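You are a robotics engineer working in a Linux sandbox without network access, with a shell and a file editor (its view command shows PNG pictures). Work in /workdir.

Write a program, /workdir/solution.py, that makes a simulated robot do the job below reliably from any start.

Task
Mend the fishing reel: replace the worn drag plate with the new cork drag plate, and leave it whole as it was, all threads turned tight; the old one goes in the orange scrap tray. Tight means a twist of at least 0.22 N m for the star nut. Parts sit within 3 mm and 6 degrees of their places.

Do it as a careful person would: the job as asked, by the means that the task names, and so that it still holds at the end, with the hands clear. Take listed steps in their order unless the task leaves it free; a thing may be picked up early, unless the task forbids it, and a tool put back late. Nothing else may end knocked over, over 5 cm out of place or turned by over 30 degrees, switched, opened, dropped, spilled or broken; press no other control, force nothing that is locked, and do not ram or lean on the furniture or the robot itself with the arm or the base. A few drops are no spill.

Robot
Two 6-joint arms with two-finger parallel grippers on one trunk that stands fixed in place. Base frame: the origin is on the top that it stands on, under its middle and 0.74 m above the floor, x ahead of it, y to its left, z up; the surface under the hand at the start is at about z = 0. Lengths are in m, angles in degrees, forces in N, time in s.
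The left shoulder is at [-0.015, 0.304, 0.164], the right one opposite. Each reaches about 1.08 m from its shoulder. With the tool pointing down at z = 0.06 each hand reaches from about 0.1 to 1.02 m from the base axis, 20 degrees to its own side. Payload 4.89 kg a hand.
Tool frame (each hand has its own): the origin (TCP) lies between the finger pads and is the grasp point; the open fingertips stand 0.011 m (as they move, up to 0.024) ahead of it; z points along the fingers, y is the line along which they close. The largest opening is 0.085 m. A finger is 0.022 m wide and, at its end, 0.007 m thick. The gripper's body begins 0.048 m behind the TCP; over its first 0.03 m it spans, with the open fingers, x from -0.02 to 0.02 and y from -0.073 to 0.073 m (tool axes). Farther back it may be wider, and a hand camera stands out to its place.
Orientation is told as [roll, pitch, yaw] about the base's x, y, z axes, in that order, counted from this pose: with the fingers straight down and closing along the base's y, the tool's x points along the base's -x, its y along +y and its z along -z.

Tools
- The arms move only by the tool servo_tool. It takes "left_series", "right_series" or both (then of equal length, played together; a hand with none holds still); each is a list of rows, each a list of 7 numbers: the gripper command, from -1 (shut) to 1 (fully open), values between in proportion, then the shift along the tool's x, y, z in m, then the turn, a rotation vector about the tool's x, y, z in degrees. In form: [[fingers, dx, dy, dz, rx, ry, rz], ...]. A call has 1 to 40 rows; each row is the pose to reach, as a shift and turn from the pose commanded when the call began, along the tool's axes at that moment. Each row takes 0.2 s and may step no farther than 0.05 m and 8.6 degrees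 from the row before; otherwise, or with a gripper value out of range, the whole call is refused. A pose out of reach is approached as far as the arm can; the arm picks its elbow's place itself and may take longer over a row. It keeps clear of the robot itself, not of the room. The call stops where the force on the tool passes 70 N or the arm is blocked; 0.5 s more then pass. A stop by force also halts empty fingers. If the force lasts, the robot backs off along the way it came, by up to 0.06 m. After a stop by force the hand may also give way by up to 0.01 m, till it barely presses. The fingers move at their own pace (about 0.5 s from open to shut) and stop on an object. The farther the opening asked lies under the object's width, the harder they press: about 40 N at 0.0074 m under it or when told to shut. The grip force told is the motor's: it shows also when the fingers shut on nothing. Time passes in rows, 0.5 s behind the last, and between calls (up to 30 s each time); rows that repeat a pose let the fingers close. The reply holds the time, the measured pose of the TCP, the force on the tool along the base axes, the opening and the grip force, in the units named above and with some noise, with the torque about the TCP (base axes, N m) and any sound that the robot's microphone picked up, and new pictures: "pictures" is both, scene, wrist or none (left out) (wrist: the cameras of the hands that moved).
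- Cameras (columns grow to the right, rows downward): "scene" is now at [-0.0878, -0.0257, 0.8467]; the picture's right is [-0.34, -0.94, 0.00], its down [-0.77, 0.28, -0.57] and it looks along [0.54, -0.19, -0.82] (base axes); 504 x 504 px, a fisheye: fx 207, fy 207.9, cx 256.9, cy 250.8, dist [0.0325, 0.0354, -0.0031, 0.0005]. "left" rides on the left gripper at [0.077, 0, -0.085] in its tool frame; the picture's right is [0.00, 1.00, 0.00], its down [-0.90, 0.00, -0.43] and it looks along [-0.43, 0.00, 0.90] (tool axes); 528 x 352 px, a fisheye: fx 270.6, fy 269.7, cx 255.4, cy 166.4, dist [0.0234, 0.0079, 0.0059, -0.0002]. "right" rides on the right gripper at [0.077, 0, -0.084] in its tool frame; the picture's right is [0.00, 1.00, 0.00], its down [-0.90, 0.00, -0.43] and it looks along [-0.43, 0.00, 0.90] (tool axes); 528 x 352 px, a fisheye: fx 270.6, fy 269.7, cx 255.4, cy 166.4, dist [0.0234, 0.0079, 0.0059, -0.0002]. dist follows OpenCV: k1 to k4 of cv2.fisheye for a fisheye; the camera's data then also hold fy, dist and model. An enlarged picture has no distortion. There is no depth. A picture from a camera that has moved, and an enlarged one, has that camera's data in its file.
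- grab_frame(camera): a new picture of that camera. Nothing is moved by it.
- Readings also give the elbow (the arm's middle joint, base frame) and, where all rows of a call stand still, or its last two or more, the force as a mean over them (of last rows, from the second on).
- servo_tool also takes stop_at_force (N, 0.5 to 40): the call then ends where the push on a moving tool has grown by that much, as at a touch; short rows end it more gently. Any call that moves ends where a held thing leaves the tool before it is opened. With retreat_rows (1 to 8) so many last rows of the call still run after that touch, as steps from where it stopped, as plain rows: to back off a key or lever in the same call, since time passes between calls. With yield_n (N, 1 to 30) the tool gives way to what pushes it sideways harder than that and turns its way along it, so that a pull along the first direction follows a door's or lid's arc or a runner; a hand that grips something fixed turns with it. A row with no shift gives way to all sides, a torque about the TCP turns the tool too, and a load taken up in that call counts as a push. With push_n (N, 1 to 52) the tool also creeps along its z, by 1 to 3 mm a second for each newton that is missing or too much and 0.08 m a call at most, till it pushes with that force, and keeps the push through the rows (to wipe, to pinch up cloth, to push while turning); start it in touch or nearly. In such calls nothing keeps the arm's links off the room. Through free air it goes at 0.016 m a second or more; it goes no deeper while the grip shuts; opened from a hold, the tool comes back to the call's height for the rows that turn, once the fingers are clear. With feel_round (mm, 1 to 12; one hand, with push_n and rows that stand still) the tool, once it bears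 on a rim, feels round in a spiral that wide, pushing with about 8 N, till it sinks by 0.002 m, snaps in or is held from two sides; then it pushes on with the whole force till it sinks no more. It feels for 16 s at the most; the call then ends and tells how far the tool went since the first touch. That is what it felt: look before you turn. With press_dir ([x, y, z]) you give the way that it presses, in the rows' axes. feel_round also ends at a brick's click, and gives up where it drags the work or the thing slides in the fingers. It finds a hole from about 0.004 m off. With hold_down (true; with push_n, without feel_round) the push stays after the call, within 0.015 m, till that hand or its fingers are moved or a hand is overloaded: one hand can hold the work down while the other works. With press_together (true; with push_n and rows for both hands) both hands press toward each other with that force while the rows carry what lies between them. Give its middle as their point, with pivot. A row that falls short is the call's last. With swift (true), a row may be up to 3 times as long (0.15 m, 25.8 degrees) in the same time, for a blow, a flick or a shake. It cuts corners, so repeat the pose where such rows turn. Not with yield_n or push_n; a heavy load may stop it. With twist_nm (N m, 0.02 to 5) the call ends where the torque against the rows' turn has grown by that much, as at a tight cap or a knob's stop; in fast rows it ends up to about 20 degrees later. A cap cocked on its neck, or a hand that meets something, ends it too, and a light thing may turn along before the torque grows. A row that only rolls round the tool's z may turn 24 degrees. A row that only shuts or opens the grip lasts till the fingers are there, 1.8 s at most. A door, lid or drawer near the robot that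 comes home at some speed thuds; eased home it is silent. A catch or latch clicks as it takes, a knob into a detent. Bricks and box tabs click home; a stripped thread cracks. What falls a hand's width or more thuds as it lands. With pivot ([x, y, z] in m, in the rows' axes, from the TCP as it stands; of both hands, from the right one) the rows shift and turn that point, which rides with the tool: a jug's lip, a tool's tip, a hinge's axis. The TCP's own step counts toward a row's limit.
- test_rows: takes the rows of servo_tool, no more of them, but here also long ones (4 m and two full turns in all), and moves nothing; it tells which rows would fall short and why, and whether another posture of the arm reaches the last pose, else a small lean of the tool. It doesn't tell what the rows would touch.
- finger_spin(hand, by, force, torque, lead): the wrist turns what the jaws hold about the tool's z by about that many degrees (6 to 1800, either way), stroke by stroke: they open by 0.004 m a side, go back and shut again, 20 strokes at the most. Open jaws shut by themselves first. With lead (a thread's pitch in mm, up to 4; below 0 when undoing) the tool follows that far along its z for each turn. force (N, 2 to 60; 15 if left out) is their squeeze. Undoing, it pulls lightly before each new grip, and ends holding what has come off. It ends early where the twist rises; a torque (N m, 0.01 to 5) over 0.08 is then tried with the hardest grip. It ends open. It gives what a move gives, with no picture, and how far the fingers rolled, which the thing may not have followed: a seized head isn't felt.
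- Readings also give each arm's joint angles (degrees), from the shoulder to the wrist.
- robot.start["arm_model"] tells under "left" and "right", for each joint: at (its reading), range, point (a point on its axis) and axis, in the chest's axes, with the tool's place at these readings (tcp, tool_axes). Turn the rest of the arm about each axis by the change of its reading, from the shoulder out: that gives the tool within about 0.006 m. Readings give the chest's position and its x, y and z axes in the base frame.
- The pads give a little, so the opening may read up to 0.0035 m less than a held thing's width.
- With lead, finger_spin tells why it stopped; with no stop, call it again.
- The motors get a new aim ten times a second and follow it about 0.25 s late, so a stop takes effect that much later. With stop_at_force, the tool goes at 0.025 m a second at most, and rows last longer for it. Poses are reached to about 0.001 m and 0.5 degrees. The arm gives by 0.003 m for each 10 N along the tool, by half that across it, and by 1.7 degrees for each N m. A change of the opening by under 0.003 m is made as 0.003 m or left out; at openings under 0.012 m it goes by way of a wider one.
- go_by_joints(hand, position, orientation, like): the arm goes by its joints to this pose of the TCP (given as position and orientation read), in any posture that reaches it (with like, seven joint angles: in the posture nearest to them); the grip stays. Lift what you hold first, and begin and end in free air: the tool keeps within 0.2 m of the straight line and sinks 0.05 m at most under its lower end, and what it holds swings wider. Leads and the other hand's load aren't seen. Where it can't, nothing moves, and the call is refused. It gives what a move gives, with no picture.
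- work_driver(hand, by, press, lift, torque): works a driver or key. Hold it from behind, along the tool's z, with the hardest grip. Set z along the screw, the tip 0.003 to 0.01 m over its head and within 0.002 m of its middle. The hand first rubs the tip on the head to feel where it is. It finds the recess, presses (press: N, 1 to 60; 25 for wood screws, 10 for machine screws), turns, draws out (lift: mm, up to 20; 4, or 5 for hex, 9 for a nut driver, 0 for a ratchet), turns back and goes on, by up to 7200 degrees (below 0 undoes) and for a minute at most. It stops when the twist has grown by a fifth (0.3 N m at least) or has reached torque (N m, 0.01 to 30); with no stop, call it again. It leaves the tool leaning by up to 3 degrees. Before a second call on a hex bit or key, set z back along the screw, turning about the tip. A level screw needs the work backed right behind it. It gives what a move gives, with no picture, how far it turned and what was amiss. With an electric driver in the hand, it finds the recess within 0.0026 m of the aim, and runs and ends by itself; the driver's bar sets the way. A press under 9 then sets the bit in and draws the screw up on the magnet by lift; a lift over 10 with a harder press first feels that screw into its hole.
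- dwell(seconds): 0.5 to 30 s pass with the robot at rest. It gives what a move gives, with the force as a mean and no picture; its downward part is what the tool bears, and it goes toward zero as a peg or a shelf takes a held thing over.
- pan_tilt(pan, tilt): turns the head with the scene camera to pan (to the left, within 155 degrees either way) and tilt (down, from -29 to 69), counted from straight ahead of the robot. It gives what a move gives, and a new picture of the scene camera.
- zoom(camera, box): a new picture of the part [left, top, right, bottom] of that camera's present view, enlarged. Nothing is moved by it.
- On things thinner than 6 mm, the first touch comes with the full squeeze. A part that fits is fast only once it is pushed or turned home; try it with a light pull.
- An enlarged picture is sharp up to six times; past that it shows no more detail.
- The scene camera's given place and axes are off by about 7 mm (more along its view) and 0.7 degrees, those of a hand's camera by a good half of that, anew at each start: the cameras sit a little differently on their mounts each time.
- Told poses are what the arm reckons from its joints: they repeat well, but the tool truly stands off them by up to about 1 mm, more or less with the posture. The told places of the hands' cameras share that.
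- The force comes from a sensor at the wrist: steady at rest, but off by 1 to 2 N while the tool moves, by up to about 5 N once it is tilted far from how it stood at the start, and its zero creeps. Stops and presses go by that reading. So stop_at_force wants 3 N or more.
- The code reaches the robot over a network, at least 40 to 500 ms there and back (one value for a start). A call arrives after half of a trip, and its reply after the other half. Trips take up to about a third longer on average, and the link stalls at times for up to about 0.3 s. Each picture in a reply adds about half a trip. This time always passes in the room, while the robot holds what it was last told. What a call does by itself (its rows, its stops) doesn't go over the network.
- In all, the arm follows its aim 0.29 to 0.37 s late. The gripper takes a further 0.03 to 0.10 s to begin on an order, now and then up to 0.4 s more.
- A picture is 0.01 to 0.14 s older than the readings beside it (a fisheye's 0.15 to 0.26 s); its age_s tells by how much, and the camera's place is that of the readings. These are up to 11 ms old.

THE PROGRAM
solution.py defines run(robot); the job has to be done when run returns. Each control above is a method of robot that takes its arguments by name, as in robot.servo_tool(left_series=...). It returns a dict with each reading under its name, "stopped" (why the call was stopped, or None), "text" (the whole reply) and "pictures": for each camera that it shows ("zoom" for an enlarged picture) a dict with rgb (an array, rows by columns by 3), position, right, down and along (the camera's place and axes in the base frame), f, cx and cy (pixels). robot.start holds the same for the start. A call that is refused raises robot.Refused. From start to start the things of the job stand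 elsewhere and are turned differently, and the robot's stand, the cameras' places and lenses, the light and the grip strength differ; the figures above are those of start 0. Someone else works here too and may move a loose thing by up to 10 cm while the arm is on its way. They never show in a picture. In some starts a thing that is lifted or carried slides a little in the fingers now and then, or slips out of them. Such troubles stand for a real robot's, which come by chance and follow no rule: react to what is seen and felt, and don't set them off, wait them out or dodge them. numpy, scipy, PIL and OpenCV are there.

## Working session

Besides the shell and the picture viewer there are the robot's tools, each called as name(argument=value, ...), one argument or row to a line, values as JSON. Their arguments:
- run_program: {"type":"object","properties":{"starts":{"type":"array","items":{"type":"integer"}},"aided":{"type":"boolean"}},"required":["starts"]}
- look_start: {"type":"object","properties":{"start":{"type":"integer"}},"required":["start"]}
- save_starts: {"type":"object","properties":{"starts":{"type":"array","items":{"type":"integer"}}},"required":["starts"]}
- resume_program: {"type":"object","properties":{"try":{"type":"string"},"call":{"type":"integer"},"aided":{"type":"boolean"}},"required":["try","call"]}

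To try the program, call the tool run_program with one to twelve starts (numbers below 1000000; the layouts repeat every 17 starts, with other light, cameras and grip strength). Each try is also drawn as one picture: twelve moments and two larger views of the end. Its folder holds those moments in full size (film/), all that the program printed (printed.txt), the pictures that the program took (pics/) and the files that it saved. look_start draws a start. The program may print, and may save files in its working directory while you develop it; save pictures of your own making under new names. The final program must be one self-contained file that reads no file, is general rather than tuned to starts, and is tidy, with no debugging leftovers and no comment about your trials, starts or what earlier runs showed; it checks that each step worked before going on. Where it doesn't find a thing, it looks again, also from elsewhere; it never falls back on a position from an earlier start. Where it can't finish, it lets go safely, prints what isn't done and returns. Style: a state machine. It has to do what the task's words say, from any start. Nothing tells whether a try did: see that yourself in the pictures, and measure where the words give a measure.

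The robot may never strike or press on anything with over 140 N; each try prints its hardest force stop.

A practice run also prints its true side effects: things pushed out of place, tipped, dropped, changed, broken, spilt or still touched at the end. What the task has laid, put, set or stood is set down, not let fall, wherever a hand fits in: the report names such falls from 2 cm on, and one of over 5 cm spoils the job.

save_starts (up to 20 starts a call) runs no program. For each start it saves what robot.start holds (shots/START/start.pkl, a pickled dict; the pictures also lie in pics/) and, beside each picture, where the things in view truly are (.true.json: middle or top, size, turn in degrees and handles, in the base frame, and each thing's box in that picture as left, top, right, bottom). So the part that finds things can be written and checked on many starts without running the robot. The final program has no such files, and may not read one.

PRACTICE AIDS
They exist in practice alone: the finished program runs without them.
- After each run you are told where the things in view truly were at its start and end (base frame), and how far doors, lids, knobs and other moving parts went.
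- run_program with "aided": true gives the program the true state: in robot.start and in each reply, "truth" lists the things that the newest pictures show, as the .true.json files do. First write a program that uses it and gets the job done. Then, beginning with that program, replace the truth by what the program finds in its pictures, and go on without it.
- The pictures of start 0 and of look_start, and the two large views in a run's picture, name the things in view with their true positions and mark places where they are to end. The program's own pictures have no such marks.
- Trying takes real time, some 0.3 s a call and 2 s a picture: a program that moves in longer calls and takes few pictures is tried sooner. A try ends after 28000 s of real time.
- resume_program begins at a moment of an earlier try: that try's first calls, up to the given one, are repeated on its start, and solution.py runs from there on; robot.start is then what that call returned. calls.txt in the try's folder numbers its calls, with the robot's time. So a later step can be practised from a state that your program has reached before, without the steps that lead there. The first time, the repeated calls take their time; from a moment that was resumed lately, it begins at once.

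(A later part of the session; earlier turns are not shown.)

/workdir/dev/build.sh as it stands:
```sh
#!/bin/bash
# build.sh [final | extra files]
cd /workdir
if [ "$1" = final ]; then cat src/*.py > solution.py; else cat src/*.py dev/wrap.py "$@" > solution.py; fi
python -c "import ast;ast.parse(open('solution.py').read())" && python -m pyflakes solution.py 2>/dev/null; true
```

```bash
cd /workdir && cat src/c_match.py src/d_hand.py
```

```text
# ---------------------------------------------------------------- a part in any pose

def part_mask(rgb, part):
    return np.float32(has_colour(rgb, *part.colours) & ~has_colour(rgb, 'table'))


def edge_field(image, faint):
    """The edges of an image as two channels: their strength, from 0 to 1, times the cosine and sine of twice their angle."""
    dx, dy = (np.atleast_3d(cv2.Sobel(image, -1, *way, scale=1 / 8)) for way in ((1, 0), (0, 1)))
    strength = np.sqrt((dx ** 2 + dy ** 2).sum(-1)) + 1e-6
    return np.dstack([(dx ** 2 - dy ** 2).sum(-1), (2 * dx * dy).sum(-1)]) / (strength * (strength + faint))[..., None]


class Patch:
    """A square of a view, drawn on the plane that faces the camera at a point, for matching with a part's shape."""

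    def __init__(self, view, part, middle, reach, step):
        self.eye, self.part, self.middle, self.step = view.place, part, middle, step
        along = unit(middle - view.place)
        right = unit(np.cross(view.axes[1], along))
        self.axes = np.array([right, np.cross(along, right), along])
        self.size = int(1.25 * np.hypot(part.radius, part.height / 2) / step) + 3
        self.reach = int(1.8 * reach / step) + 2
        side = 2 * (self.size + self.reach) + 1
        ticks = (np.arange(3 * side) - (3 * side - 1) / 2) * step / 3
        rgb = view.colours(middle + ticks[None, :, None] * self.axes[0] + ticks[:, None, None] * self.axes[1])
        mask, shades = (cv2.resize(image, (side, side), interpolation=cv2.INTER_AREA)
                        for image in (part_mask(rgb, part), np.log(rgb + 25)))
        edges = cv2.GaussianBlur(np.nan_to_num(edge_field(shades, 0.07)), (0, 0), 0.7)
        self.features = np.dstack([edges, mask]).astype(np.float32)

    def pixels(self, points):
        """Where points show, in pixels from the middle."""
        local = (points - self.eye) @ self.axes.T
        return local[..., :2] / local[..., 2:] * np.linalg.norm(self.middle - self.eye) / self.step

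    def drawing(self, pose):
        """The part's prisms in shades of their own, the nearer over the farther, and the outline that they fill."""
        prisms, eye = np.array(self.part.shape), (self.eye - pose.place) @ pose.axes
        near = int(eye[2] > self.part.height / 2)
        layers = np.round(prisms[:, 0, 0, 2], 2) * (2 * near - 1)
        order = np.lexsort([prisms.mean((1, 2)) @ eye, layers])
        bore = drum(BORE, *[near * prisms[0, 1, 0, 2]] * 2)
        side = 2 * self.size + 1
        image = np.zeros((2 * side, 2 * side), np.uint8)
        outlines = np.int32(8 * (2 * self.pixels(pose.points(np.array([*prisms[order], bore]))) + side - 0.5))
        for k, corners in enumerate(outlines):
            cv2.fillConvexPoly(image, cv2.convexHull(corners.reshape(-1, 2)), 60 + 40 * (k % 2), shift=3)
            cv2.fillConvexPoly(image, corners[near], 150 + 45 * (k % 3), shift=3)
        return [cv2.resize(np.float32(layer), (side, side), interpolation=cv2.INTER_AREA) for layer in (image, image > 0)]

    def match(self, pose):
        """How well the part shows in this pose, for each shift of it in the patch."""
        shades, body = self.drawing(pose)
        edges = edge_field(shades, 8) * np.where(cv2.erode(body, None) < 0.99, 1, 0.4)[..., None]
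        rim = cv2.dilate(body, None, iterations=max(self.size // 7, 1)) - body
        template = np.dstack([edges / np.linalg.norm(edges, axis=-1).sum(), (body / body.sum() - rim / rim.sum()) / 2])
        return cv2.matchTemplate(self.features, template.astype(np.float32), cv2.TM_CCORR)


def match_part(views, part, middle, reach, step, turns):
    """For each (yaw, tilt, fall), the best match of the part with its middle near that point; the best first."""
    patches = [Patch(view, part, middle, reach, step) for view in views]
    ticks = np.arange(-round(reach / step), round(reach / step) + 1) * step
    shifts = np.stack(np.meshgrid(ticks, ticks, ticks), -1).reshape(-1, 3)
    cells = [np.ravel_multi_index(np.int32(patch.pixels(middle + shifts) + patch.reach + 0.5).T[::-1],
                                  (2 * patch.reach + 1,) * 2, mode='clip') for patch in patches]
    corners, fits = np.reshape(part.shape, (-1, 3)), []
    for turn in turns:
        pose = Pose(middle - part.height / 2 * Pose(middle, *turn).axes[:, 2], *turn)
        score = sum(patch.match(pose).take(cell) for patch, cell in zip(patches, cells)) / len(patches)
        score[shifts[:, 2] < -pose.points(corners)[:, 2].min() - step] = -1
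        best = np.argmax(score)
        fits.append((float(score[best]), replace(pose, place=pose.place + shifts[best])))
    return sorted(fits, key=lambda fit: -fit[0])


def nearby_turns(part, pose, angle):
    """The pose's (yaw, tilt, fall), and those of the poses that differ from it by this angle about its own axes."""
    for change in product((0, -angle, angle), (0, -angle, angle), (0, -angle, angle) if part.period else (0,)):
        axes = pose.axes @ turned(*change)
        tilt, fall = np.degrees(np.arccos(np.clip(axes[2, 2], -1, 1))), bearing(axes[:, 2])
        yield bearing((Pose(Z, 0, tilt, fall).axes.T @ axes)[:, 0]), tilt, fall


def locate(views, part, middle, reach):
    """The best match of the part near a point, however it may lie, and its pose then."""
    turns = [(yaw, tilt, fall) for tilt in range(0, 181 if part is SPOOL else 91, 15)
             for fall in np.linspace(0, 360, int(24 * np.sin(np.radians(tilt))) + 1, endpoint=False)
             for yaw in range(0, part.period or 1, 60 if part is SPOOL else 20)]
    step, rough, fits = part.radius / 10, [], []
    for _, pose in match_part(views, part, middle, reach, step, turns):
        if len(rough) < 4 and all(pose.axes[:, 2] @ other.axes[:, 2] < 0.93
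                                  or np.linalg.norm(pose.place - other.place) > part.radius / 2 for other in rough):
            rough.append(pose)
    for pose in rough:
        for angle, fineness in ((10, 16), (6, 24), (3, 32), (2, 32)):
            score, pose = match_part(views, part, pose.points(part.height / 2 * Z), 5 * part.radius / fineness,
                                     part.radius / fineness, nearby_turns(part, pose, angle))[0]
        fits.append((score, pose))
    return max(fits, key=lambda fit: fit[0])


def on_leaflet(leaflet, point):
    offset = point - leaflet.place
    along, across = abs(offset @ heading(leaflet.yaw)), abs(offset @ heading(leaflet.yaw + 90))
    return along < LEAFLET_HALF[0] and across < LEAFLET_HALF[1] * (1 - (point[2] - 0.02) / LEAFLET_HEIGHT)


def likely_places(views, part, near, leaflet):
    """The middles of patches of about the part's colour and size on which the views agree, the likeliest first."""
    cell = 0.004
    distance = np.linalg.norm(flat_grid(np.zeros(3), 1.5 * part.radius + 2 * cell, cell), axis=-1)
    inside, outside = distance < part.radius, abs(distance - 1.25 * part.radius - cell) < 0.25 * part.radius + cell / 2
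    kernel = np.float32(inside / inside.sum() - outside / outside.sum())
    masks = [cv2.blur(part_mask(view.image, part), (3, 3)) for view in views]
    grids = np.array([flat_grid(BENCH + z * Z, BENCH_HALF, cell) for z in np.arange(part.face[1] / 2, 0.125, 0.01)])
    match = np.array([np.median([cv2.filter2D(np.nan_to_num(view.sample(mask, grid)), -1, kernel)
                                 for view, mask in zip(views, masks)], axis=0) for grid in grids])
    match -= 0.3 * grids[..., 2]
    places = []
    while len(places) < 12 and match.max() > 0.08:
        peak = np.unravel_index(np.argmax(match), match.shape)
        if not on_leaflet(leaflet, grids[peak]):
            places.append((match[peak] - 1.5 * span(grids[peak], near), grids[peak]))
        match[:, np.linalg.norm((grids[0] - grids[peak])[..., :2], axis=-1) < part.radius + 0.015] = 0
    return [place for _, place in sorted(places, key=lambda pair: -pair[0])]


# ---------------------------------------------------------------- the hand

class Slipped(Exception):
    """The part is not in the fingers, or not where it should be."""


class Bumped(Exception):
    """A move through what seemed to be free air was stopped."""


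class Stuck(Exception):
    """The job cannot go on."""


class Hand:
    """One arm with its gripper and camera."""

    def __init__(self, robot, side):
        self.robot, self.side, self.reply, self.fingers = robot, side, robot.start, 1.0
        self.base = at_height(robot.start['arm_model'][side]['point'][0], 0)
        camera, stance = View(robot.start['pictures'][side]), self.stance
        self.lens = camera.lens
        self.mount_place = (camera.place - stance.place) @ stance.axes
        self.mount_axes = Rotation.from_matrix(camera.axes @ stance.axes).as_matrix()
        self.mount_error = np.zeros(6)
        self.aim = stance       # the pose last commanded; rows count from it

    def reading(self, name):
        return np.array(self.reply[f'{self.side}_{name}'])

    @property
    def stance(self):
        roll, lean, yaw = self.reading('orientation')
        joints = self.reading('joint angles')
        wound = joints[0] - joints[6]
        return Stance(self.reading('position'), wound + wrap(yaw - wound), lean, roll)

    @property
    def opening(self):
        return float(self.reading('grip_width'))

    @property
    def winding(self):
        return float(self.reading('joint angles')[6])

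    def arm_bearing(self, point):
        """The shoulder's angle with the wrist over this point: the yaw in the middle of the wrist's range."""
        return bearing(point - self.base) - np.degrees(np.arcsin(min(0.134 / span(point, self.base), 1)))

    def balls(self, stance, opening):
        """Balls (x, y, z, radius) that cover the fingers, the gripper's body, the camera and the wrist's joints."""
        tip, pad = fingertip(opening), opening / 2
        half = [(x, pad + 0.004, tip - back, 0.004) for x in (-0.0075, 0.0075) for back in (0.004, 0.012, 0.022)]
        half += [(0, pad + 0.012, tip - 0.038, 0.014), (0, max(pad + 0.016, 0.045), -0.042, 0.018),
                 (0, 0.03, -0.068, 0.022), (0.075, 0.02, -0.098, 0.026)]
        balls = np.array(half + [(x, -y, z, radius) for x, y, z, radius in half]
                         + [(0, 0, -0.068, 0.02), (0, 0, -0.11, 0.043), (0, 0, -0.16, 0.046), (0, 0, -WRIST, 0.065)])
        balls[:, :3] = stance.place + balls[:, :3] @ stance.axes.T
        across = heading(self.arm_bearing(balls[-1]) + 90)
        joint = balls[-1, :3] + 0.1 * unit(np.cross(across, stance.axes[:, 2]))
        return np.array([*balls, (*joint, 0.065), (*(joint - 0.127 * across), 0.065)])

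    # seeing

    def view(self, picture, stance):
        axes = self.mount_axes @ stance.axes.T
        place = stance.place + stance.axes @ self.mount_place + self.mount_error[:3] @ axes
        return View(picture, place, Rotation.from_rotvec(self.mount_error[3:]).as_matrix() @ axes)

    def look(self):
        return self.view(self.robot.grab_frame(camera=self.side)['pictures'][self.side], self.stance)

    def look_at(self, point, radius):
        box = self.view(self.lens, self.stance).box(point, radius)
        return self.view(self.robot.zoom(camera=self.side, box=box)['pictures']['zoom'], self.stance)

    # moving

    def series(self, path):
        """The rows for a path of stances, with turns that count on past half a circle."""
        aim, rows, last = self.aim, [], np.zeros(3)
        for stance in path:
            turn = Rotation.from_matrix(aim.axes.T @ stance.axes).as_rotvec(degrees=True)
            other_way = turn * (1 - 360 / max(np.linalg.norm(turn), 1e-9))
            last = min(turn, other_way, key=lambda option: np.linalg.norm(option - last))
            rows.append([self.fingers, *map(float, (stance.place - aim.place) @ aim.axes), *map(float, last)])
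        return {f'{self.side}_series': rows}

    def play(self, path, **options):
        """Follow the path and tell whether something stopped the tool."""
        self.reply = self.robot.servo_tool(**self.series(path), pictures='none', **options)
        stopped, now, aim = self.reply['stopped'] or '', self.stance, path[-1]
        if 'now the measured one' in stopped or 'feel_round' in options:
            aim = now
        elif 'push_n' in options:
            aim = aim.at(now.place[2])
        elif stopped:
            way = unit(aim.place - self.aim.place)
            aim = aim.moved(way * (way @ (now.place - aim.place)))
        turn = Rotation.from_matrix(now.axes.T @ aim.axes).magnitude()
        self.aim = now if turn > np.radians(2) or np.linalg.norm(now.place - aim.place) > 0.004 else aim
        if 'left the tool' in stopped:
            raise Slipped
        return bool(stopped)

    def path(self, start, *stances, step=0.035):
        """Steps from stance to stance that swing round the arm's base instead of cutting close to it."""
        def polar(s):
            return np.array([span(s.place, self.base), bearing(s.place - self.base), s.place[2], s.yaw, s.lean, s.roll])

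        steps = []
        for a, b in zip(map(polar, (start, *stances)), map(polar, stances)):
            change = b - a
            length = np.linalg.norm([change[0], np.radians(change[1]) * max(a[0], b[0]), change[2]])
            count = int(max(length / step, abs(change[3:]).sum() / 8) + 0.99)
            for radius, angle, z, *turn in np.linspace(a, b, count + 1)[1:]:
                steps.append(Stance(self.base + radius * heading(angle) + z * Z, *turn))
        return steps

    def reaches(self, *stances):
        path = self.path(self.aim, *stances) + [stances[-1]]
        thinned = path[::-(len(path) // 40 + 1)][::-1]
        return 'every row is in reach' in self.robot.test_rows(**self.series(thinned))['text']

    def go(self, *stances):
        path = self.path(self.aim, *stances) + [stances[-1]]
        for first in range(0, len(path), 40):
            if self.play(path[first:first + 40]):
                raise Bumped

    def probe(self, shift, force):
        """Move straight and slowly by this vector; tell whether a touch of that force ended the move."""
        shares = np.linspace(0, 1, min(int(np.linalg.norm(shift) / 0.004), 38) + 2)[1:]
        return self.play([self.aim.moved(share * shift) for share in (*shares, 1)], stop_at_force=force)

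    def feel_for_hole(self):
        """Press down lightly and search in a spiral until the held part sinks."""
        self.play([self.aim] * 2, push_n=8, feel_round=4, press_dir=[float(x) for x in -Z @ self.aim.axes])

    def spin(self, angle, step=22.0, pitch=PITCH, **options):
        """Turn the upright tool, clockwise from above for a positive angle, following a thread of this pitch."""
        aim = self.aim
        return self.play([replace(aim, place=aim.place - pitch * turn / 360 * Z, yaw=aim.yaw - turn)
                          for turn in np.linspace(0, angle, int(abs(angle) / step) + 2)[1:]], **options)

    def rest(self):
        self.reply = self.robot.dwell(seconds=0.5)

    def set_fingers(self, opening):
        fingers = float(np.clip(2 * opening / 0.085 - 1, -1, 1))
        if fingers != self.fingers:
            self.fingers = fingers
            self.play([self.aim])
```

```bash
cd /workdir && cat src/e_room.py src/f_cell.py
```

```text
# ---------------------------------------------------------------- keeping clear

MARGIN = 0.012          # gap kept to everything on the way


def block(middle, yaw, half_length, half_width, top):
    """An upright solid: (x, y, yaw, half length, half width, rounding, bottom, top)."""
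    return middle[0], middle[1], yaw, half_length, half_width, 0, 0, top


def column(middle, radius, top, bottom=0):
    return middle[0], middle[1], 0, 0, 0, radius, bottom, top


def part_solids(part, pose):
    solids = []
    for corners in pose.points(np.array(part.shape)).reshape(len(part.shape), -1, 3):
        middle = corners.mean(0)
        radius = np.linalg.norm((corners - middle)[:, :2], axis=1).max()
        solids.append(column(middle, radius, corners[:, 2].max(), corners[:, 2].min()))
    return solids


def reel_solids(reel):
    """The back plate, and under and beside it the wooden block, the reel's foot and the brackets."""
    side = heading(reel.yaw + 90)
    return [column(reel.place, 0.056, 0.032, 0.024),
            block(reel.place + 0.027 * side, reel.yaw, 0.042, 0.073, 0.023),
            block(reel.place + 0.065 * side, reel.yaw, 0.036, 0.015, 0.052),
            block(reel.place + 0.06 * side, reel.yaw, 0.065, 0.015, 0.012)]


def tray_solids(tray):
    """The four walls."""
    length, width = TRAY_HALF - 0.002
    return [block(tray.place + out * heading(tray.yaw + turn), tray.yaw + turn, 0.003, half, TRAY_HEIGHT)
            for turn, out, half in zip((0, 90, 180, 270), (length, width) * 2, (width, length) * 2)]


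def leaflet_solids(leaflet):
    """The tent as a flight of steps."""
    return [block(leaflet.place, leaflet.yaw, LEAFLET_HALF[0] + 0.01, LEAFLET_HALF[1] * (1 - k / 14) + 0.004,
                  LEAFLET_HEIGHT * (k + 1) / 14) for k in range(14)]


def spacing(balls, solids):
    """For each ball (x, y, z, radius) and each solid, how far the ball's middle lies beside, above and below it."""
    x, y, yaw, half_length, half_width, rounding, bottom, top = np.array(solids).T
    dx, dy, z = balls[:, :1] - x, balls[:, 1:2] - y, balls[:, 2:3]
    cos, sin = np.cos(np.radians(yaw)), np.sin(np.radians(yaw))
    beyond = np.maximum([abs(dx * cos + dy * sin) - half_length, abs(dy * cos - dx * sin) - half_width], 0)
    return np.maximum(np.hypot(*beyond) - rounding, 0), z - top, bottom - z


def clearance(balls, solids):
    """The smallest gap between any of the balls and any of the solids."""
    aside, above, below = spacing(balls, solids)
    return float((np.hypot(aside, np.maximum(np.maximum(above, below), 0)) - balls[:, 3:]).min())


def rise_needed(balls, solids):
    """How far the balls have to go up to pass over the solids by MARGIN."""
    aside, above, _ = spacing(balls, solids)
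    reach = balls[:, 3:] + MARGIN
    return float(np.max(np.sqrt(np.maximum(reach ** 2 - aside ** 2, 0)) - above, where=aside < reach, initial=0))


def lowest(balls):
    return float((balls[:, 2] - balls[:, 3]).min())


def arch(heights):
    """The indices of the heights on which a string, drawn tight over them from the first to the last, would lie."""
    corners = [0]
    while (last := corners[-1]) < len(heights) - 1:
        slopes = (heights[last + 1:] - heights[last]) / np.arange(1, len(heights) - last)
        corners.append(len(heights) - 1 - int(np.argmax(slopes[::-1])))
    return corners


# ---------------------------------------------------------------- holding a part

@dataclass(frozen=True)
class Hold:
    """How a part sits in the fingers: its place in the tool's frame, and the tool's yaw and lean in the part's."""
    part: Part
    offset: np.ndarray
    yaw: float
    lean: float

    def place(self, stance):
        return stance.place + stance.axes @ self.offset

    def upright(self, place, yaw):
        """The stance, with the tool at this yaw, in which the part stands level at that place."""
        stance = Stance(place, yaw, self.lean)
        return stance.moved(-stance.axes @ self.offset)

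    def at(self, pose):
        """The stance in which the part has this pose."""
        axes = pose.axes @ turned(0, self.lean, self.yaw)
        roll, lean, yaw = Rotation.from_matrix(axes).as_euler('xyz', degrees=True)
        return Stance(pose.place - axes * (-1, 1, -1) @ self.offset, yaw, lean, roll)

    def balls(self, stance):
        """Points over the part's two faces."""
        part = self.part
        own = np.concatenate([drum(share * part.radius, 0, part.height)[:, ::2] for share in (0.3, 0.65, 1)], axis=1)
        in_tool = self.offset + own.reshape(-1, 3) @ Stance(Z, self.yaw, self.lean).axes
        return np.c_[stance.place + in_tool @ stance.axes.T, np.zeros(len(in_tool))]


def plan_hold(part, yaw, lean):
    """A hold across the part: with the pads' lowest corner just clear of what it lies on, or else round its middle."""
    axes = Stance(Z, yaw, lean).axes
    if lean > 50:
        return Hold(part, (fingertip(part.width) - 0.006) * Z - part.height / 2 * Z @ axes, yaw, lean)
    off_middle = min(lean / 5000, 0.008)
    above = part.tips + (0.011 - abs(off_middle)) * np.sin(np.radians(abs(lean)))
    return Hold(part, fingertip(part.width) * Z - off_middle * X - above * Z @ axes, yaw, lean)


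# ---------------------------------------------------------------- the work place: what is where, and safe moves in it

WRIST_RANGE = 165
OUTLOOKS = (Stance(np.array([0.36, -0.36, 0.33]), 0, 25), Stance(np.array([0.27, -0.2, 0.33]), 45, 20),
            Stance(np.array([0.4, -0.15, 0.36]), -40, 25), Stance(np.array([0.2, -0.15, 0.33]), 110, 20),
            Stance(np.array([0.45, -0.45, 0.33]), -90, 20))


class Cell:
    """What the robot knows of the table, and the moves and looks that rest on it."""

    def __init__(self, robot):
        self.robot = robot
        self.hand = Hand(robot, 'right')
        self.reel = self.tray = self.leaflet = self.bare = None
        self.stack = [WORN, SPOOL, COLLAR, NUT]     # on the spindle, lowest first
        self.lying = {}                             # the pose of each loose part that has been seen
        self.hold = None
        self.clutter = 0.015                        # height up to which unknown things may stand on the table
        self.empty_grips = []                       # places where a part seemed to be, but could not be gripped

    def seat(self, part):
        return Pose(at_height(self.reel.place, part.seat), self.reel.yaw)

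    def held_place(self):
        return self.hold.place(self.hand.stance)

    def parts(self, without=None):
        poses = {part: self.seat(part) for part in self.stack} | self.lying
        return [(part, pose) for part, pose in poses.items() if part is not without]

    def solids(self, without=None):
        """The camera's post, the arm's base and everything on the table."""
        return [column((0, 0), 0.05, 0.1), column(self.hand.base, 0.08, 0.1), *leaflet_solids(self.leaflet),
                *tray_solids(self.tray), *reel_solids(self.reel), column(self.reel.place, 0.004, SPINDLE_TOP),
                *(solid for part, pose in self.parts(without) for solid in part_solids(part, pose))]

    def in_tray(self, place, margin=0.0):
        offset = place - self.tray.place
        return all(abs(offset @ heading(self.tray.yaw + turn)) < half - margin for turn, half in zip((0, 90), TRAY_HALF))

    def free_spots(self, part):
        """Places on the bare table, in front of the arm, with room for the part and the fingers; nearest first."""
        room = cv2.distanceTransform(self.bare, cv2.DIST_L2, 5)[::5, ::5] * CELL
        need = max(part.radius + 0.02, part.width / 2 + 0.035)
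        spots = flat_grid(BENCH, BENCH_HALF, CELL)[::5, ::5][room > need]
        aside = spacing(spots, self.solids())[0].min(1)
        spots = [spot for spot in spots[aside > need] if 0.28 < span(spot, self.hand.base) < 0.7
                 and bearing(spot - self.hand.base) < 75 and not self.in_tray(spot)]
        return sorted(spots, key=lambda spot: span(spot, self.reel.place))

    # moving

    def balls(self, stance):
        """Balls that cover the hand and what it holds."""
        held = [self.hold.balls(stance)] if self.hold else []
        return np.concatenate([self.hand.balls(stance, self.hand.opening), *held])

    def route(self, goal):
        """Stances that lead to the goal in an arch over what stands in between; None if the arm can't follow any."""
        hand, start = self.hand, self.hand.aim
        solids = self.solids() + [column(BENCH, 2, self.clutter)]
        middle = Stance((start.place + goal.place) / 2, (start.yaw + goal.yaw) / 2, (start.lean + goal.lean) / 2)
        outward = middle.moved(0.12 * heading(bearing(middle.place - hand.base)))
        for detour in ([], [outward], [outward.at(0.33)]):
            steps = [start, *hand.path(start, *detour, goal, step=0.012)]
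            rises = np.array([rise_needed(self.balls(step), solids) for step in steps])
            corners = arch(rises)
            rises = np.interp(range(len(steps)), corners, rises[corners])
            corners = sorted({*corners, len(hand.path(start, *detour, step=0.012))})
            route = [steps[k].moved(rises[k] * Z) for k in corners] + [goal]
            if max(stance.place[2] for stance in route) < 0.42 and hand.reaches(*route):
                return route
        return None

    def travel(self, stances, above=0.0, behind=0.0, wound=None, toward=None):
        """Go to above or behind the best of these stances: upright, clear of things, the wrist wound about so far.

        The part that the hand goes toward is not in its way. Returns the stance's index, or None if none will do.
        """
        hand, solids, ranked = self.hand, self.solids(without=toward), []
        wound = hand.winding if wound is None else wound
        for index, stance in enumerate(stances):
            wrist = stance.place - WRIST * stance.axes[:, 2]
            winding = wrap(hand.arm_bearing(wrist) - stance.yaw)
            stance = replace(stance, yaw=hand.arm_bearing(wrist) - winding)
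            back = above * Z - behind * stance.axes[:, 2]
            balls = np.concatenate([hand.balls(stance.moved(share * back), hand.opening) for share in (0, 0.5, 1)])
            if abs(winding) <= WRIST_RANGE and span(wrist, hand.base) > 0.245 and lowest(balls) > -0.002:
                gap = clearance(balls, solids)
                cost = (abs(stance.lean) + 2 * abs(stance.roll)) / 15 + abs(winding - wound) / 150
                if gap > -0.002:
                    ranked.append((cost + 150 * max(0.015 - gap, 0) + 3 * (gap < 0.003), index, stance, back))
        for _, index, stance, back in sorted(ranked)[:30]:
            if (route := self.route(stance.moved(back))) and (not behind or hand.reaches(*route, stance)):
                hand.go(*route)
                return index
        return None

    # looking

    def face(self, point, distance, way=Z):
        """Bring the camera to that distance from the point, this way from it; False if it can't get there."""
        stances = []
        for yaw, lean in product(range(0, 360, 30), (0, 20, 45)):
            camera = self.hand.view(self.hand.lens, Stance(np.zeros(3), yaw, lean))
            right, down, along = camera.axes @ -way
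            if abs(right) < 0.6 * along and -0.35 < down / along < 0.12:
                stances.append(Stance(point + distance * way - camera.place, yaw, lean))
        return self.travel(stances) is not None

    def viewpoints(self, point, distance):
        """Visit up to three places, well apart, from which the camera has a free sight of the point."""
        def openness(way):
            sight = point + np.linspace(0.015, distance, 20)[:, None] * way
            return min(clearance(np.c_[sight, np.zeros(20)], solids), 0.012)

        solids, used = self.solids(), []
        ways = [Z, *(unit(Z + slope * way) for slope in (0.57, 1) for way in heading(np.arange(0, 360, 45.0)))]
        for way in sorted(ways, key=openness, reverse=True):
            if len(used) < 3 and all(way @ other < 0.88 for other in used) and self.face(point, distance, way):
                used.append(way)
                yield way

    def see(self, part, guess, freedoms):
        reach = max(np.linalg.norm(freedom * (1, 1, 0.5)) for freedom in freedoms)
        view = self.hand.look_at(guess + part.face[1] * Z, part.radius + reach + 0.004)
        return see_part(view, part, guess, freedoms)

    def see_lying(self, part, place):
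        """The part's pose if it lies flat near that place on the table or in the tray."""
        return self.see(part, at_height(place, TRAY_FLOOR * self.in_tray(place)), [0.012 * X, 0.012 * Y])

    def see_on_spindle(self, part):
        """The part's pose if it is on the spindle, at its seat or a little above."""
        return self.see(part, self.seat(part).place + 0.004 * Z, [0.007 * Z, 0.0006 * X, 0.0006 * Y])

    def check_hold(self):
        """Measure how the part sits in the fingers now; tell whether it shows there, lying level."""
        hold, part, stance = self.hold, self.hold.part, self.hand.stance
        if self.hand.opening < part.width / 2:
            raise Slipped
        guess = hold.place(stance)
        view = self.hand.look_at(guess + part.face[1] * Z, part.radius + 0.008)
        pose = see_part(view, part, guess, [0.002 * X, 0.002 * Y])
        if pose is None or span(pose.place, guess) > 0.001:
            sight = unit(guess + part.face[1] * Z - view.place)
            pose = see_part(view, part, guess, [0.006 * X, 0.006 * Y, 0.012 * sight])
        if pose is not None:
            turn = wrap(stance.yaw - pose.yaw - hold.yaw, part.period) if part.period else 0
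            self.hold = Hold(part, (pose.place - stance.place) @ stance.axes, hold.yaw + turn, hold.lean)
        return pose is not None

    def examine(self, part, point):
        """Look closely at a point from several sides: how well the part shows near it, and its pose."""
        views = [self.hand.look_at(point, part.radius + 0.035) for _ in self.viewpoints(point, 0.18 + part.radius)]
        return locate(views, part, point, 0.03) if len(views) > 1 else (0, None)

    def ruled_out(self, part, place):
        """Whether a look-alike lies there, or the fingers have twice shut on nothing there."""
        return (sum(np.linalg.norm(place - other) < 0.02 for other in self.empty_grips) > 1
                or any('brass' in part.colours and other.colours[-1] == 'brass'
                       and np.linalg.norm(place - pose.place) < other.radius for other, pose in self.parts()))

    def search(self, part, near):
        """Look round for a loose part, first about the point near; its pose, or None.

        The longer the search lasts, the poorer a match will do, as the part may be half hidden.
        """
        around = [self.hand.base + radius * heading(angle) for radius in (0.28, 0.58) for angle in (-20, 25, 70, 105)]
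        tried, best, enough = [], (0, None), part.match
        for middle in [at_height(near, 0), *sorted(around, key=lambda point: span(point, near))]:
            views = [self.hand.look() for _ in self.viewpoints(middle, 0.3)]
            places = likely_places(views, part, near, self.leaflet) if len(views) > 1 else []
            fresh = [place for place in places
                     if not self.ruled_out(part, place) and all(span(place, other) > 0.025 for other in tried)]
            for place in fresh[:2]:
                tried.append(place)
                score, pose = self.examine(part, place)
                if score > best[0] and not self.ruled_out(part, pose.place):
                    best = score, pose
                if best[0] > enough:
                    return best[1]
            enough *= 0.88
            if best[0] > enough:
                return best[1]
        return None

    def measure_tray(self):
        for _ in self.viewpoints(self.tray.place, 0.3):
            if tray := find_tray(self.hand.look()):
                self.tray = tray
                return
```

```bash
cd /workdir && cat src/g_job.py
```

```text
# ---------------------------------------------------------------- the job

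MENDED = [CORK, SPOOL, COLLAR, NUT]
ALL_YAWS = np.arange(0, 360, 15.0)
OVER_SPINDLE = SPINDLE_TOP + MARGIN + 0.001
HOVER = 0.03            # how far short of a grip or a set-down the hand stops to look
SPARE = 0.018           # how much wider than a part the fingers open
STEEPEST = 50           # the most that the tool leans to set a part down
TOUCH = 4.0             # N
TIGHT = 0.36            # N m


class Job(Cell):
    """The state machine. Each state does one step, checks it and returns the state that follows."""

    def __init__(self, robot):
        super().__init__(robot)
        self.part = NUT             # the part being dealt with
        self.part_yaw = 0.0         # how it was turned when it was last gripped
        self.threaded = True        # the nut is on its thread
        self.tight = False          # and has been tightened on the mended reel
        self.askew = False          # the top part of the stack has to be put on afresh
        self.scrapped = False
        self.setbacks = 0

    def run(self):
        state = self.survey
        try:
            while state:
                try:
                    state = state()
                except Slipped:
                    self.setback(f'the {self.part.name} keeps getting lost')
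                    state = self.recover
                except Bumped:
                    self.setback('the hand keeps being stopped')
                    state = self.back_off
        except (Stuck, self.robot.Refused) as trouble:
            self.give_up(trouble)

    def setback(self, why):
        self.setbacks += 1
        if self.setbacks > 40:
            raise Stuck(why)

    def arrive(self, stances, **options):
        index = self.travel(stances, **options)
        if index is None:
            raise Stuck(f'there is no clear way to handle the {self.part.name}')
        return index

    def rise(self):
        self.hand.go(self.hand.aim.moved(HOVER * Z))

    # getting to know the table

    def survey(self):
        hand, left = self.hand, Hand(self.robot, 'left')
        left.go(left.aim.at(0.45), replace(left.aim, place=np.array([0.37, 0.09, 0.55])))
        self.robot.pan_tilt(pan=-20, tilt=58)
        views = [View(self.robot.zoom(camera='scene', box=[150, 135, 365, 350])['pictures']['zoom'])]
        for outlook in OUTLOOKS:
            hand.go(hand.aim.at(max(hand.aim.place[2], outlook.place[2])), outlook)
            views.append(hand.look())
            if len(views) < 3:
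                continue
            reel, self.leaflet = find_reel(views), find_leaflet(views)
            self.tray = next(filter(None, map(find_tray, views[::-1])), None)
            if reel and self.leaflet and self.tray:
                foot_behind = heading(reel.yaw + 90) @ (self.leaflet.place - reel.place) > 0
                self.reel = Pose(reel.place, reel.yaw + (0 if foot_behind else 180))
                self.bare = bare_table(views)
                places = likely_places(views[1:], CORK, reel.place, self.leaflet)[:4]
                if cork := next(filter(None, (self.see_lying(CORK, place) for place in places)), None):
                    self.lying[CORK] = cork
                return self.calibrate
        raise Stuck('the reel, the tray and the leaflet were not all found')

    def calibrate(self):
        """Find the spindle's axis and the camera's true place on the hand by looking at the spool from all round."""
        hand, shots = self.hand, []
        middle = hand.arm_bearing(self.reel.place)
        for turn, z, lean in ((0, 0.21, 0), (-120, 0.145, 0), (0, 0.15, 20), (120, 0.145, 0)):
            if self.travel([Stance(at_height(self.reel.place, z), middle + turn, lean)]) is not None:
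                hand.rest()
                shots.append((hand.look_at(self.seat(SPOOL).place + DOT_HEIGHT * Z, 0.064).lens, hand.stance))
        for _ in range(2):
            self.reel, misfit = fit_mount(hand, shots, self.reel)
        if misfit > 0.0004:
            self.setback('the spool could not be measured')
            return self.survey
        return self.decide

    def decide(self):
        if self.askew or WORN in self.stack:
            self.part = self.stack[-1]
            return self.unscrew if self.threaded else self.take_off
        if not self.scrapped:
            self.part = WORN
            return self.fetch
        if self.stack != MENDED:
            self.part = MENDED[len(self.stack)]
            return self.fetch
        self.part = NUT
        return self.finish if self.tight else self.screw

    # taking hold

    def release(self, spare=SPARE):
        self.hold = None
        self.hand.set_fingers(self.part.width + spare)

    def approach(self, poses, leans, period, **options):
        """Stop short of the best hold on the part, in one of these poses; that hold and pose, or None."""
        choices = [(plan_hold(self.part, yaw, lean), pose)
                   for pose, lean, yaw in product(poses, leans, range(0, 360, period or 15))]
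        choices = [(hold, pose) for hold, pose in choices
                   if abs(hold.at(pose).lean - 15) < 42 and abs(hold.at(pose).roll) < 30]
        index = self.travel([hold.at(pose) for hold, pose in choices], behind=HOVER, toward=self.part, **options)
        return None if index is None else choices[index]

    def grip(self, hold, pose):
        """Come in on the part along the fingers and shut them; tell whether they hold it."""
        hand, stance = self.hand, hold.at(pose)
        stance = replace(stance, yaw=hand.aim.yaw + wrap(stance.yaw - hand.aim.yaw))
        along = stance.axes[:, 2]
        hand.go(stance.moved(along * (along @ (hand.aim.place - stance.place))))
        hand.probe(stance.place - hand.aim.place, 2 * TOUCH)
        if along @ (stance.place - hand.stance.place) < 0.003 and self.shut(hold, pose.place):
            self.part_yaw = pose.yaw
            return True
        self.release()
        hand.probe(-HOVER * along, 3 * TOUCH)
        self.setback(f'the {self.part.name} could not be gripped')
        return False

    def shut(self, hold, place):
        self.hand.set_fingers(0)
        now = self.hand.stance
        self.hold = replace(hold, offset=(place - now.place) @ now.axes * (1, 0, 1))
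        return abs(self.hand.opening - self.part.width) < 0.004

    def grip_on_spindle(self, wound=None):
        part = self.part
        self.release()
        pose = self.seat(part)
        for _ in range(2):
            choice = self.approach([pose], [25 if part in (WORN, CORK) else 0], part.period, wound=wound)
            if choice is None:
                raise Stuck(f'there is no clear way to the {part.name}')
            seen = self.see_on_spindle(part)
            if seen is None:
                raise Slipped
            turn = wrap(seen.yaw - pose.yaw, part.period) if part.period else 0
            height = seen.place[2] if seen.place[2] > part.seat + 0.003 else part.seat
            pose = Pose(at_height(pose.place, height), pose.yaw + turn)
            if abs(turn) < 5:
                break
        return self.grip(choice[0], pose)

    # the star nut

    def regrip_nut(self, z, sense):
        """Let go of the nut, wind the wrist back by whole arms against the sense of turning, and grip it again."""
        hand, hold, place = self.hand, plan_hold(NUT, 0, 0), at_height(self.reel.place, z)
        self.release()
        hand.spin(-sense * 60 * ((sense * hand.winding + WRIST_RANGE + 3) // 60), pitch=0)
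        hand.go(hold.upright(place, hand.aim.yaw))
        if not self.shut(hold, place):
            raise Slipped

    def turn_nut(self, sense, **options):
        """One stroke to the end of the wrist's range; tell how far the nut rose and whether a twist ended it."""
        hand, yaw = self.hand, self.hand.stance.yaw
        stopped = hand.spin(sense * WRIST_RANGE - hand.winding, **options)
        return (hand.stance.yaw - yaw) / 360 * PITCH, stopped

    def unscrew(self):
        if not self.grip_on_spindle(wound=WRIST_RANGE):
            return self.decide
        z = self.held_place()[2]
        for _ in range(14):
            z = min(z + self.turn_nut(-1, twist_nm=1.5)[0], THREAD_START + 0.001)
            if z > THREAD_START - 0.002 and not self.hand.probe(0.004 * Z, TOUCH):
                self.threaded = False
                return self.lift_off
            self.regrip_nut(z, -1)
        raise Stuck('the star nut does not come off')

    def screw(self):
        hand = self.hand
        if not self.hold and not self.grip_on_spindle(wound=-WRIST_RANGE):
            return self.decide
        z, snags = self.held_place()[2] if self.threaded else THREAD_START, 0
        while snags < 4:
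            if self.threaded:
                rise, stopped = self.turn_nut(1, step=12, twist_nm=0.15)
            else:
                rise, stopped = self.turn_nut(1, step=12, twist_nm=0.15, push_n=TOUCH)
                self.threaded = hand.probe(0.004 * Z, TOUCH)
                if not self.threaded:
                    hand.probe(-0.006 * Z, TOUCH)
            z += rise if self.threaded else 0
            if stopped and z < NUT.seat + 0.0015 and self.tighten():
                self.tight = True
                self.release()
                self.rise()
                return self.finish
            snags += stopped and rise > -0.0002 or not self.threaded or z < NUT.seat - 0.002
            self.regrip_nut(max(z, NUT.seat), 1)
        self.release()
        self.rise()
        self.setback('the star nut does not run down its thread')
        self.askew = True
        return self.decide

    def tighten(self):
        """Turn on in small steps until the twist is well past what is asked; tell whether it got there."""
        hand, twists = self.hand, [0, 0]
        for step in range(14):
            if hand.winding > WRIST_RANGE + 3:
                self.regrip_nut(NUT.seat, 1)
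            hand.spin(4)
            twists.append(hand.reading('ft_torque')[2])
            if np.median(twists[-3:]) >= TIGHT:
                return True
            if step >= 5 and max(twists[-3:]) < 0.1:
                break
        return False

    # off the spindle

    def take_off(self):
        if self.part is WORN:
            self.measure_tray()
        return self.lift_off if self.grip_on_spindle() else self.decide

    def draw_off(self):
        """Lift the held part clear of the spindle; tell whether it came."""
        for _ in range(4):
            if not self.hand.probe((OVER_SPINDLE - self.held_place()[2]) * Z, TOUCH if self.part is NUT else 3 * TOUCH):
                return True
            if self.part is NUT:
                break
        return False

    def lift_off(self):
        if not self.draw_off():
            self.setback(f'the {self.part.name} does not come off the spindle')
            self.threaded = self.part is NUT
            self.release()
            self.rise()
            return self.decide
        self.check_hold()
        if self.held_place()[2] < OVER_SPINDLE - 0.003:
            self.draw_off()
        self.stack.pop()
        self.askew = False
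        return self.scrap if self.part is WORN else self.park

    def set_down(self, spot):
        """Lower the part onto the spot, as level as the tool can bring it, and let go; False if there is no way."""
        hand, hold, stances = self.hand, self.hold, []
        for yaw in ALL_YAWS:
            stance = replace(hold, lean=min(hold.lean, STEEPEST)).upright(spot, yaw)
            stances.append(stance.moved((spot[2] - lowest(self.balls(stance))) * Z))
        if self.travel(stances, above=HOVER) is None:
            return False
        if not hand.probe(-(HOVER + 0.008) * Z, TOUCH):
            self.rise()
            return False
        self.lying[self.part] = Pose(at_height(self.held_place(), spot[2]), hand.stance.yaw - hold.yaw)
        self.release()
        self.rise()
        return True

    def look_again(self):
        """Measure the part where it should lie; tell whether it lies flat there."""
        known = self.lying[self.part]
        if pose := self.see_lying(self.part, known.place):
            self.lying[self.part] = self.same_way_round(pose, known.yaw)
        return pose is not None

    def same_way_round(self, pose, yaw):
        return replace(pose, yaw=yaw + wrap(pose.yaw - yaw, self.part.period or 360))

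    def park(self):
        tried = []
        for spot in self.free_spots(self.part):
            if all(span(spot, other) > 0.05 for other in tried):
                tried.append(spot)
                if not self.set_down(spot):
                    continue
                if self.look_again():
                    return self.decide
                self.bare[np.linalg.norm(flat_grid(BENCH, BENCH_HALF, CELL) - spot, axis=-1) < 0.01] = 0
                raise Slipped
        raise Stuck(f'there is no room for the {self.part.name}')

    def scrap(self):
        floor = self.tray.place + TRAY_FLOOR * Z
        if not any(self.set_down(floor + aside * heading(bearing(floor - self.hand.base))) for aside in (0, 0.02)):
            self.setback('the worn plate does not go into the tray')
            return self.park
        place = self.lying[WORN].place
        pose = self.lying[WORN] if self.look_again() else self.examine(WORN, place)[1]
        self.measure_tray()
        self.scrapped = pose is not None and self.in_tray(pose.place, 0.02) and pose.place[2] < TRAY_HEIGHT
        if not self.scrapped:
            raise Slipped
        return self.decide

    # onto the spindle

    def fetch(self):
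        """Pick up a part that lies flat."""
        part = self.part
        if part not in self.lying:
            return self.recover
        known = self.lying[part]
        self.release()
        leans = {WORN: (25, 35), CORK: (0, 15, 25, 35)}.get(part, (0,))
        choice = self.approach([known], leans, part.period, wound=-WRIST_RANGE if part is NUT else 0)
        if choice is None:
            return self.rescue
        if not self.look_again():
            raise Slipped
        if span(self.lying[part].place, known.place) > 0.008 or not self.grip(choice[0], self.lying[part]):
            return self.fetch
        del self.lying[part]
        self.hand.go(self.hand.aim.moved(0.02 * Z))
        if part is WORN:
            return self.scrap
        if not self.check_hold():
            self.setback(f'the {part.name} does not sit straight in the fingers')
            return self.park
        return self.put_on

    def put_on(self):
        hand, hold, part = self.hand, self.hold, self.part
        over = at_height(self.reel.place, OVER_SPINDLE)
        yaws = [self.reel.yaw + hold.yaw] if part is SPOOL else ALL_YAWS
        wound = -WRIST_RANGE if part is NUT else None
        if self.travel([hold.upright(over, yaw) for yaw in yaws], wound=wound) is None:
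            self.arrive([hold.upright(over, yaw + 180) for yaw in yaws])
        if not self.check_hold() or not self.slide_down():
            self.setback(f'the {part.name} does not go on the spindle')
            self.draw_off()
            return self.park
        self.stack.append(part)
        if part is NUT:
            return self.screw
        self.release()
        self.rise()
        return self.check_seat

    def slide_down(self):
        """Centre the held part and lower it over the spindle to where it comes to rest; tell whether it got there."""
        hand, part = self.hand, self.part
        miss = at_height(self.reel.place - self.held_place(), 0)
        if np.linalg.norm(miss) > 0.0007:
            hand.go(hand.aim.moved(miss))
        rest = THREAD_START if part is NUT else part.seat
        for attempt in range(4):
            way = self.held_place()[2] - rest + 0.003
            if abs(self.hold.lean) < 20:
                way = min(way, hand.aim.place[2] + PALM - SPINDLE_TOP - 0.001)
            if not hand.probe(-way * Z, TOUCH * (1 + attempt / 2)):
                return True
            if self.held_place()[2] > rest + 0.0015:
                self.check_hold()
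            if self.held_place()[2] < rest + (0.0015 if part is NUT else 0.003):
                return True
            if self.held_place()[2] > THREAD_START:
                hand.feel_for_hole()
        return False

    def check_seat(self):
        pose = self.see_on_spindle(self.part)
        if pose is None:
            raise Slipped
        return self.judge_seat(pose)

    def judge_seat(self, pose):
        part = self.part
        is_turned = part is SPOOL and abs(wrap(pose.yaw - self.reel.yaw, 180)) > 4
        self.askew = part is not NUT and (is_turned or pose.place[2] > part.seat + 0.0035)
        if self.askew:
            self.setback(f'the {part.name} does not sit right')
        return self.decide

    # trouble

    def recover(self):
        """Find the part again after it has slipped or been moved."""
        part, known = self.part, self.lying.pop(self.part, self.reel)
        near, yaw = (self.held_place(), self.hand.aim.yaw - self.hold.yaw) if self.hold else (known.place, known.yaw)
        self.stack = [other for other in self.stack if other is not part]
        self.askew = False
        self.release()
        self.rise()
        belongs = part is WORN or WORN in self.stack or self.scrapped and self.stack == MENDED[:MENDED.index(part)]
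        if belongs and span(near, self.reel.place) < 0.08:
            self.stack.append(part)
            if self.face(self.seat(part).place, 0.17, unit(Z + 0.5 * heading(bearing(self.hand.base - near)))):
                if pose := self.see_on_spindle(part):
                    return self.judge_seat(pose)
            self.stack.pop()
        pose = self.search(part, near)
        if pose is None:
            raise Stuck(f'the {part.name} was not found')
        if belongs and pose.tilt < 8 and np.linalg.norm(pose.place - self.seat(part).place) < 0.004 and self.scrapped:
            self.stack.append(part)
            return self.judge_seat(pose)
        self.threaded &= part is not NUT
        self.lying[part] = self.same_way_round(pose, yaw)
        in_the_open = span(pose.place, self.reel.place) > 0.06 + part.radius and pose.place[2] < TRAY_HEIGHT / 2
        return self.decide if pose.tilt < 8 and in_the_open and self.look_again() else self.rescue

    def rescue(self):
        """Pick up a part that leans, stands on edge or lies in a corner, to lay it flat in the open."""
        hand, part, pose = self.hand, self.part, self.lying[self.part]
        poses = [pose, pose.overturned(part.height)] if part.two_faced else [pose]
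        for spare in (SPARE, SPARE / 2):
            self.release(spare)
            leans = (-15, 0, 15, 25, 35, 50) + ((65, 80, 90, 105) if part is not SPOOL else ())
            if choice := self.approach(poses, leans, part.period // 2 if part is NUT else part.period):
                break
        else:
            raise Stuck(f'the {part.name} lies where the fingers cannot get at it')
        if not self.grip(*choice):
            self.empty_grips.append(pose.place)
            return self.recover
        del self.lying[part]
        if span(pose.place, self.reel.place) < 0.01:
            self.draw_off()
        else:
            hand.probe(-HOVER * hand.aim.axes[:, 2], 3 * TOUCH)
        return self.scrap if part is WORN else self.park

    def back_off(self):
        """After a bump: go up, and keep higher from now on."""
        self.clutter += 0.03
        carrying = self.hold and self.part not in self.stack
        if not carrying:
            self.release()
        self.hand.probe(HOVER * Z, 5 * TOUCH)
        return self.survey if self.bare is None else self.park if carrying else self.decide

    # the end

    def finish(self):
        pose = self.see_on_spindle(NUT)
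        if pose is None or pose.place[2] > NUT.seat + 0.003:
            self.setback('the star nut is not down on the collar')
            self.tight, self.askew = False, True
            return self.decide
        self.hand.go(self.hand.aim.at(0.3))
        print('Done: the cork plate is in, the star nut is tight and the worn plate lies in the tray.')
        return None

    def give_up(self, trouble):
        """Put down what the hand carries, move it clear and tell what is left to do."""
        hand = self.hand
        try:
            if self.hold and self.part not in self.stack:
                if not any(self.set_down(spot) for spot in self.free_spots(self.part)[:200:40]):
                    hand.probe(-hand.aim.place[2] * Z, TOUCH)
        except (Slipped, Bumped, self.robot.Refused):
            pass
        self.release()
        hand.probe(max(0.25 - hand.aim.place[2], 0.01) * Z, 5 * TOUCH)
        undone = [f'the {part.name} is not on the reel' for part in MENDED if part not in self.stack]
        undone += ['the worn plate is not in the tray'] * (not self.scrapped)
        undone += ['the star nut has not been tightened'] * (not self.tight)
        print(f'Not done, because {trouble}: {"; ".join(undone)}.')


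def run(robot):
    Job(robot).run()
```

```bash
cd /workdir && dev/build.sh && wc -l solution.py
```

```text
1562 solution.py
```

run_program(
  starts=[0,4],
)

```text
start 0: the program ran to its end; ended at 15 s after 8 calls; force stops 0; side effects: none; picture: runs/022_start0/film.png
truly, at the start (base frame, m): new cork drag plate middle [0.234, -0.204, 0.005], turned 114.0 degrees; reel spool middle [0.18, -0.102, 0.072], turned -45.0 degrees; brass collar middle [0.18, -0.102, 0.097], turned -45.0 degrees; star nut middle [0.18, -0.102, 0.109], turned -45.0 degrees; scrap top [0.364, -0.412, 0.004], turned -47.0 degrees; reel leaflet middle [0.37, 0.003, 0.133], turned -47.0 degrees; blue fishing line spool middle [0.742, -0.191, 0.011], turned -45.0 degrees; orange scrap tray middle [0.364, -0.412, 0.01], turned -47.0 degrees
truly, at the end (base frame, m): new cork drag plate middle [0.234, -0.204, 0.005], turned 114.0 degrees; reel spool middle [0.18, -0.102, 0.072], turned -45.0 degrees; star nut middle [0.18, -0.102, 0.109], turned -45.0 degrees; scrap top [0.364, -0.412, 0.004], turned -47.0 degrees; reel leaflet middle [0.37, 0.003, 0.133], turned -47.0 degrees; orange scrap tray middle [0.364, -0.412, 0.01], turned -47.0 degrees
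 f(self, *a)
                ~^^^^^^^^^^
  File "solution.py", line 1103, in calibrate
    if self.travel([Stance(at_height(self.reel.place, z), middle + turn, lean)]) is not None:
       ~~~~~~~~~~~^^^^^^^^^^^^^^^^^^^^^^^^^^^^^^^^^^^^^^^^^^^^^^^^^^^^^^^^^^^^^^
  File "solution.py", line 912, in travel
    balls = np.concatenate([hand.balls(stance.moved(share * back), hand.opening) for share in (0, 0.5, 1)])
                            ~~~~~~~~~~^^^^^^^^^^^^^^^^^^^^^^^^^^^^^^^^^^^^^^^^^^
  File "solution.py", line 606, in balls
    across = heading(self.arm_bearing(balls[-1]) + 90)
                     ~~~~~~~~~~~~~~~~^^^^^^^^^^^
  File "solution.py", line 595, in arm_bearing
    return bearing(point - self.base) - np.degrees(np.arcsin(min(0.134 / span(point, self.base), 1)))
                   ~~~~~~^~~~~~~~~~~
ValueError: operands could not be broadcast together with shapes (4,) (3,) 

t=10 calls=8 setbacks=0 ValueError@calibrate:star

start 4: the program ran to its end; ended at 16 s after 8 calls; force stops 0; side effects: none; picture: runs/022_start4/film.png
truly, at the start (base frame, m): new cork drag plate middle [0.074, -0.278, 0.005], turned -114.0 degrees; reel spool middle [0.18, -0.102, 0.072], turned -45.0 degrees; brass collar middle [0.18, -0.102, 0.097], turned -45.0 degrees; star nut middle [0.18, -0.102, 0.109], turned -45.0 degrees; scrap top [0.307, -0.201, 0.004], turned -89.0 degrees; reel leaflet middle [0.39, 0.008, 0.133], turned -42.0 degrees; orange scrap tray middle [0.307, -0.201, 0.01], turned -89.0 degrees
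truly, at the end (base frame, m): new cork drag plate middle [0.074, -0.278, 0.005], turned -114.0 degrees; reel spool middle [0.18, -0.102, 0.072], turned -45.0 degrees; brass collar middle [0.18, -0.102, 0.097], turned -45.0 degrees; star nut middle [0.18, -0.102, 0.109], turned -45.0 degrees; scrap top [0.307, -0.201, 0.004], turned -89.0 degrees; orange scrap tray middle [0.307, -0.201, 0.01], turned -89.0 degrees; reel leaflet middle [0.39, 0.008, 0.133], turned -42.0 degrees
 f(self, *a)
                ~^^^^^^^^^^
  File "solution.py", line 1103, in calibrate
    if self.travel([Stance(at_height(self.reel.place, z), middle + turn, lean)]) is not None:
       ~~~~~~~~~~~^^^^^^^^^^^^^^^^^^^^^^^^^^^^^^^^^^^^^^^^^^^^^^^^^^^^^^^^^^^^^^
  File "solution.py", line 912, in travel
    balls = np.concatenate([hand.balls(stance.moved(share * back), hand.opening) for share in (0, 0.5, 1)])
                            ~~~~~~~~~~^^^^^^^^^^^^^^^^^^^^^^^^^^^^^^^^^^^^^^^^^^
  File "solution.py", line 606, in balls
    across = heading(self.arm_bearing(balls[-1]) + 90)
                     ~~~~~~~~~~~~~~~~^^^^^^^^^^^
  File "solution.py", line 595, in arm_bearing
    return bearing(point - self.base) - np.degrees(np.arcsin(min(0.134 / span(point, self.base), 1)))
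                   ~~~~~~^~~~~~~~~~~
ValueError: operands could not be broadcast together with shapes (4,) (3,) 

t=10 calls=8 setbacks=0 ValueError@calibrate:star
```

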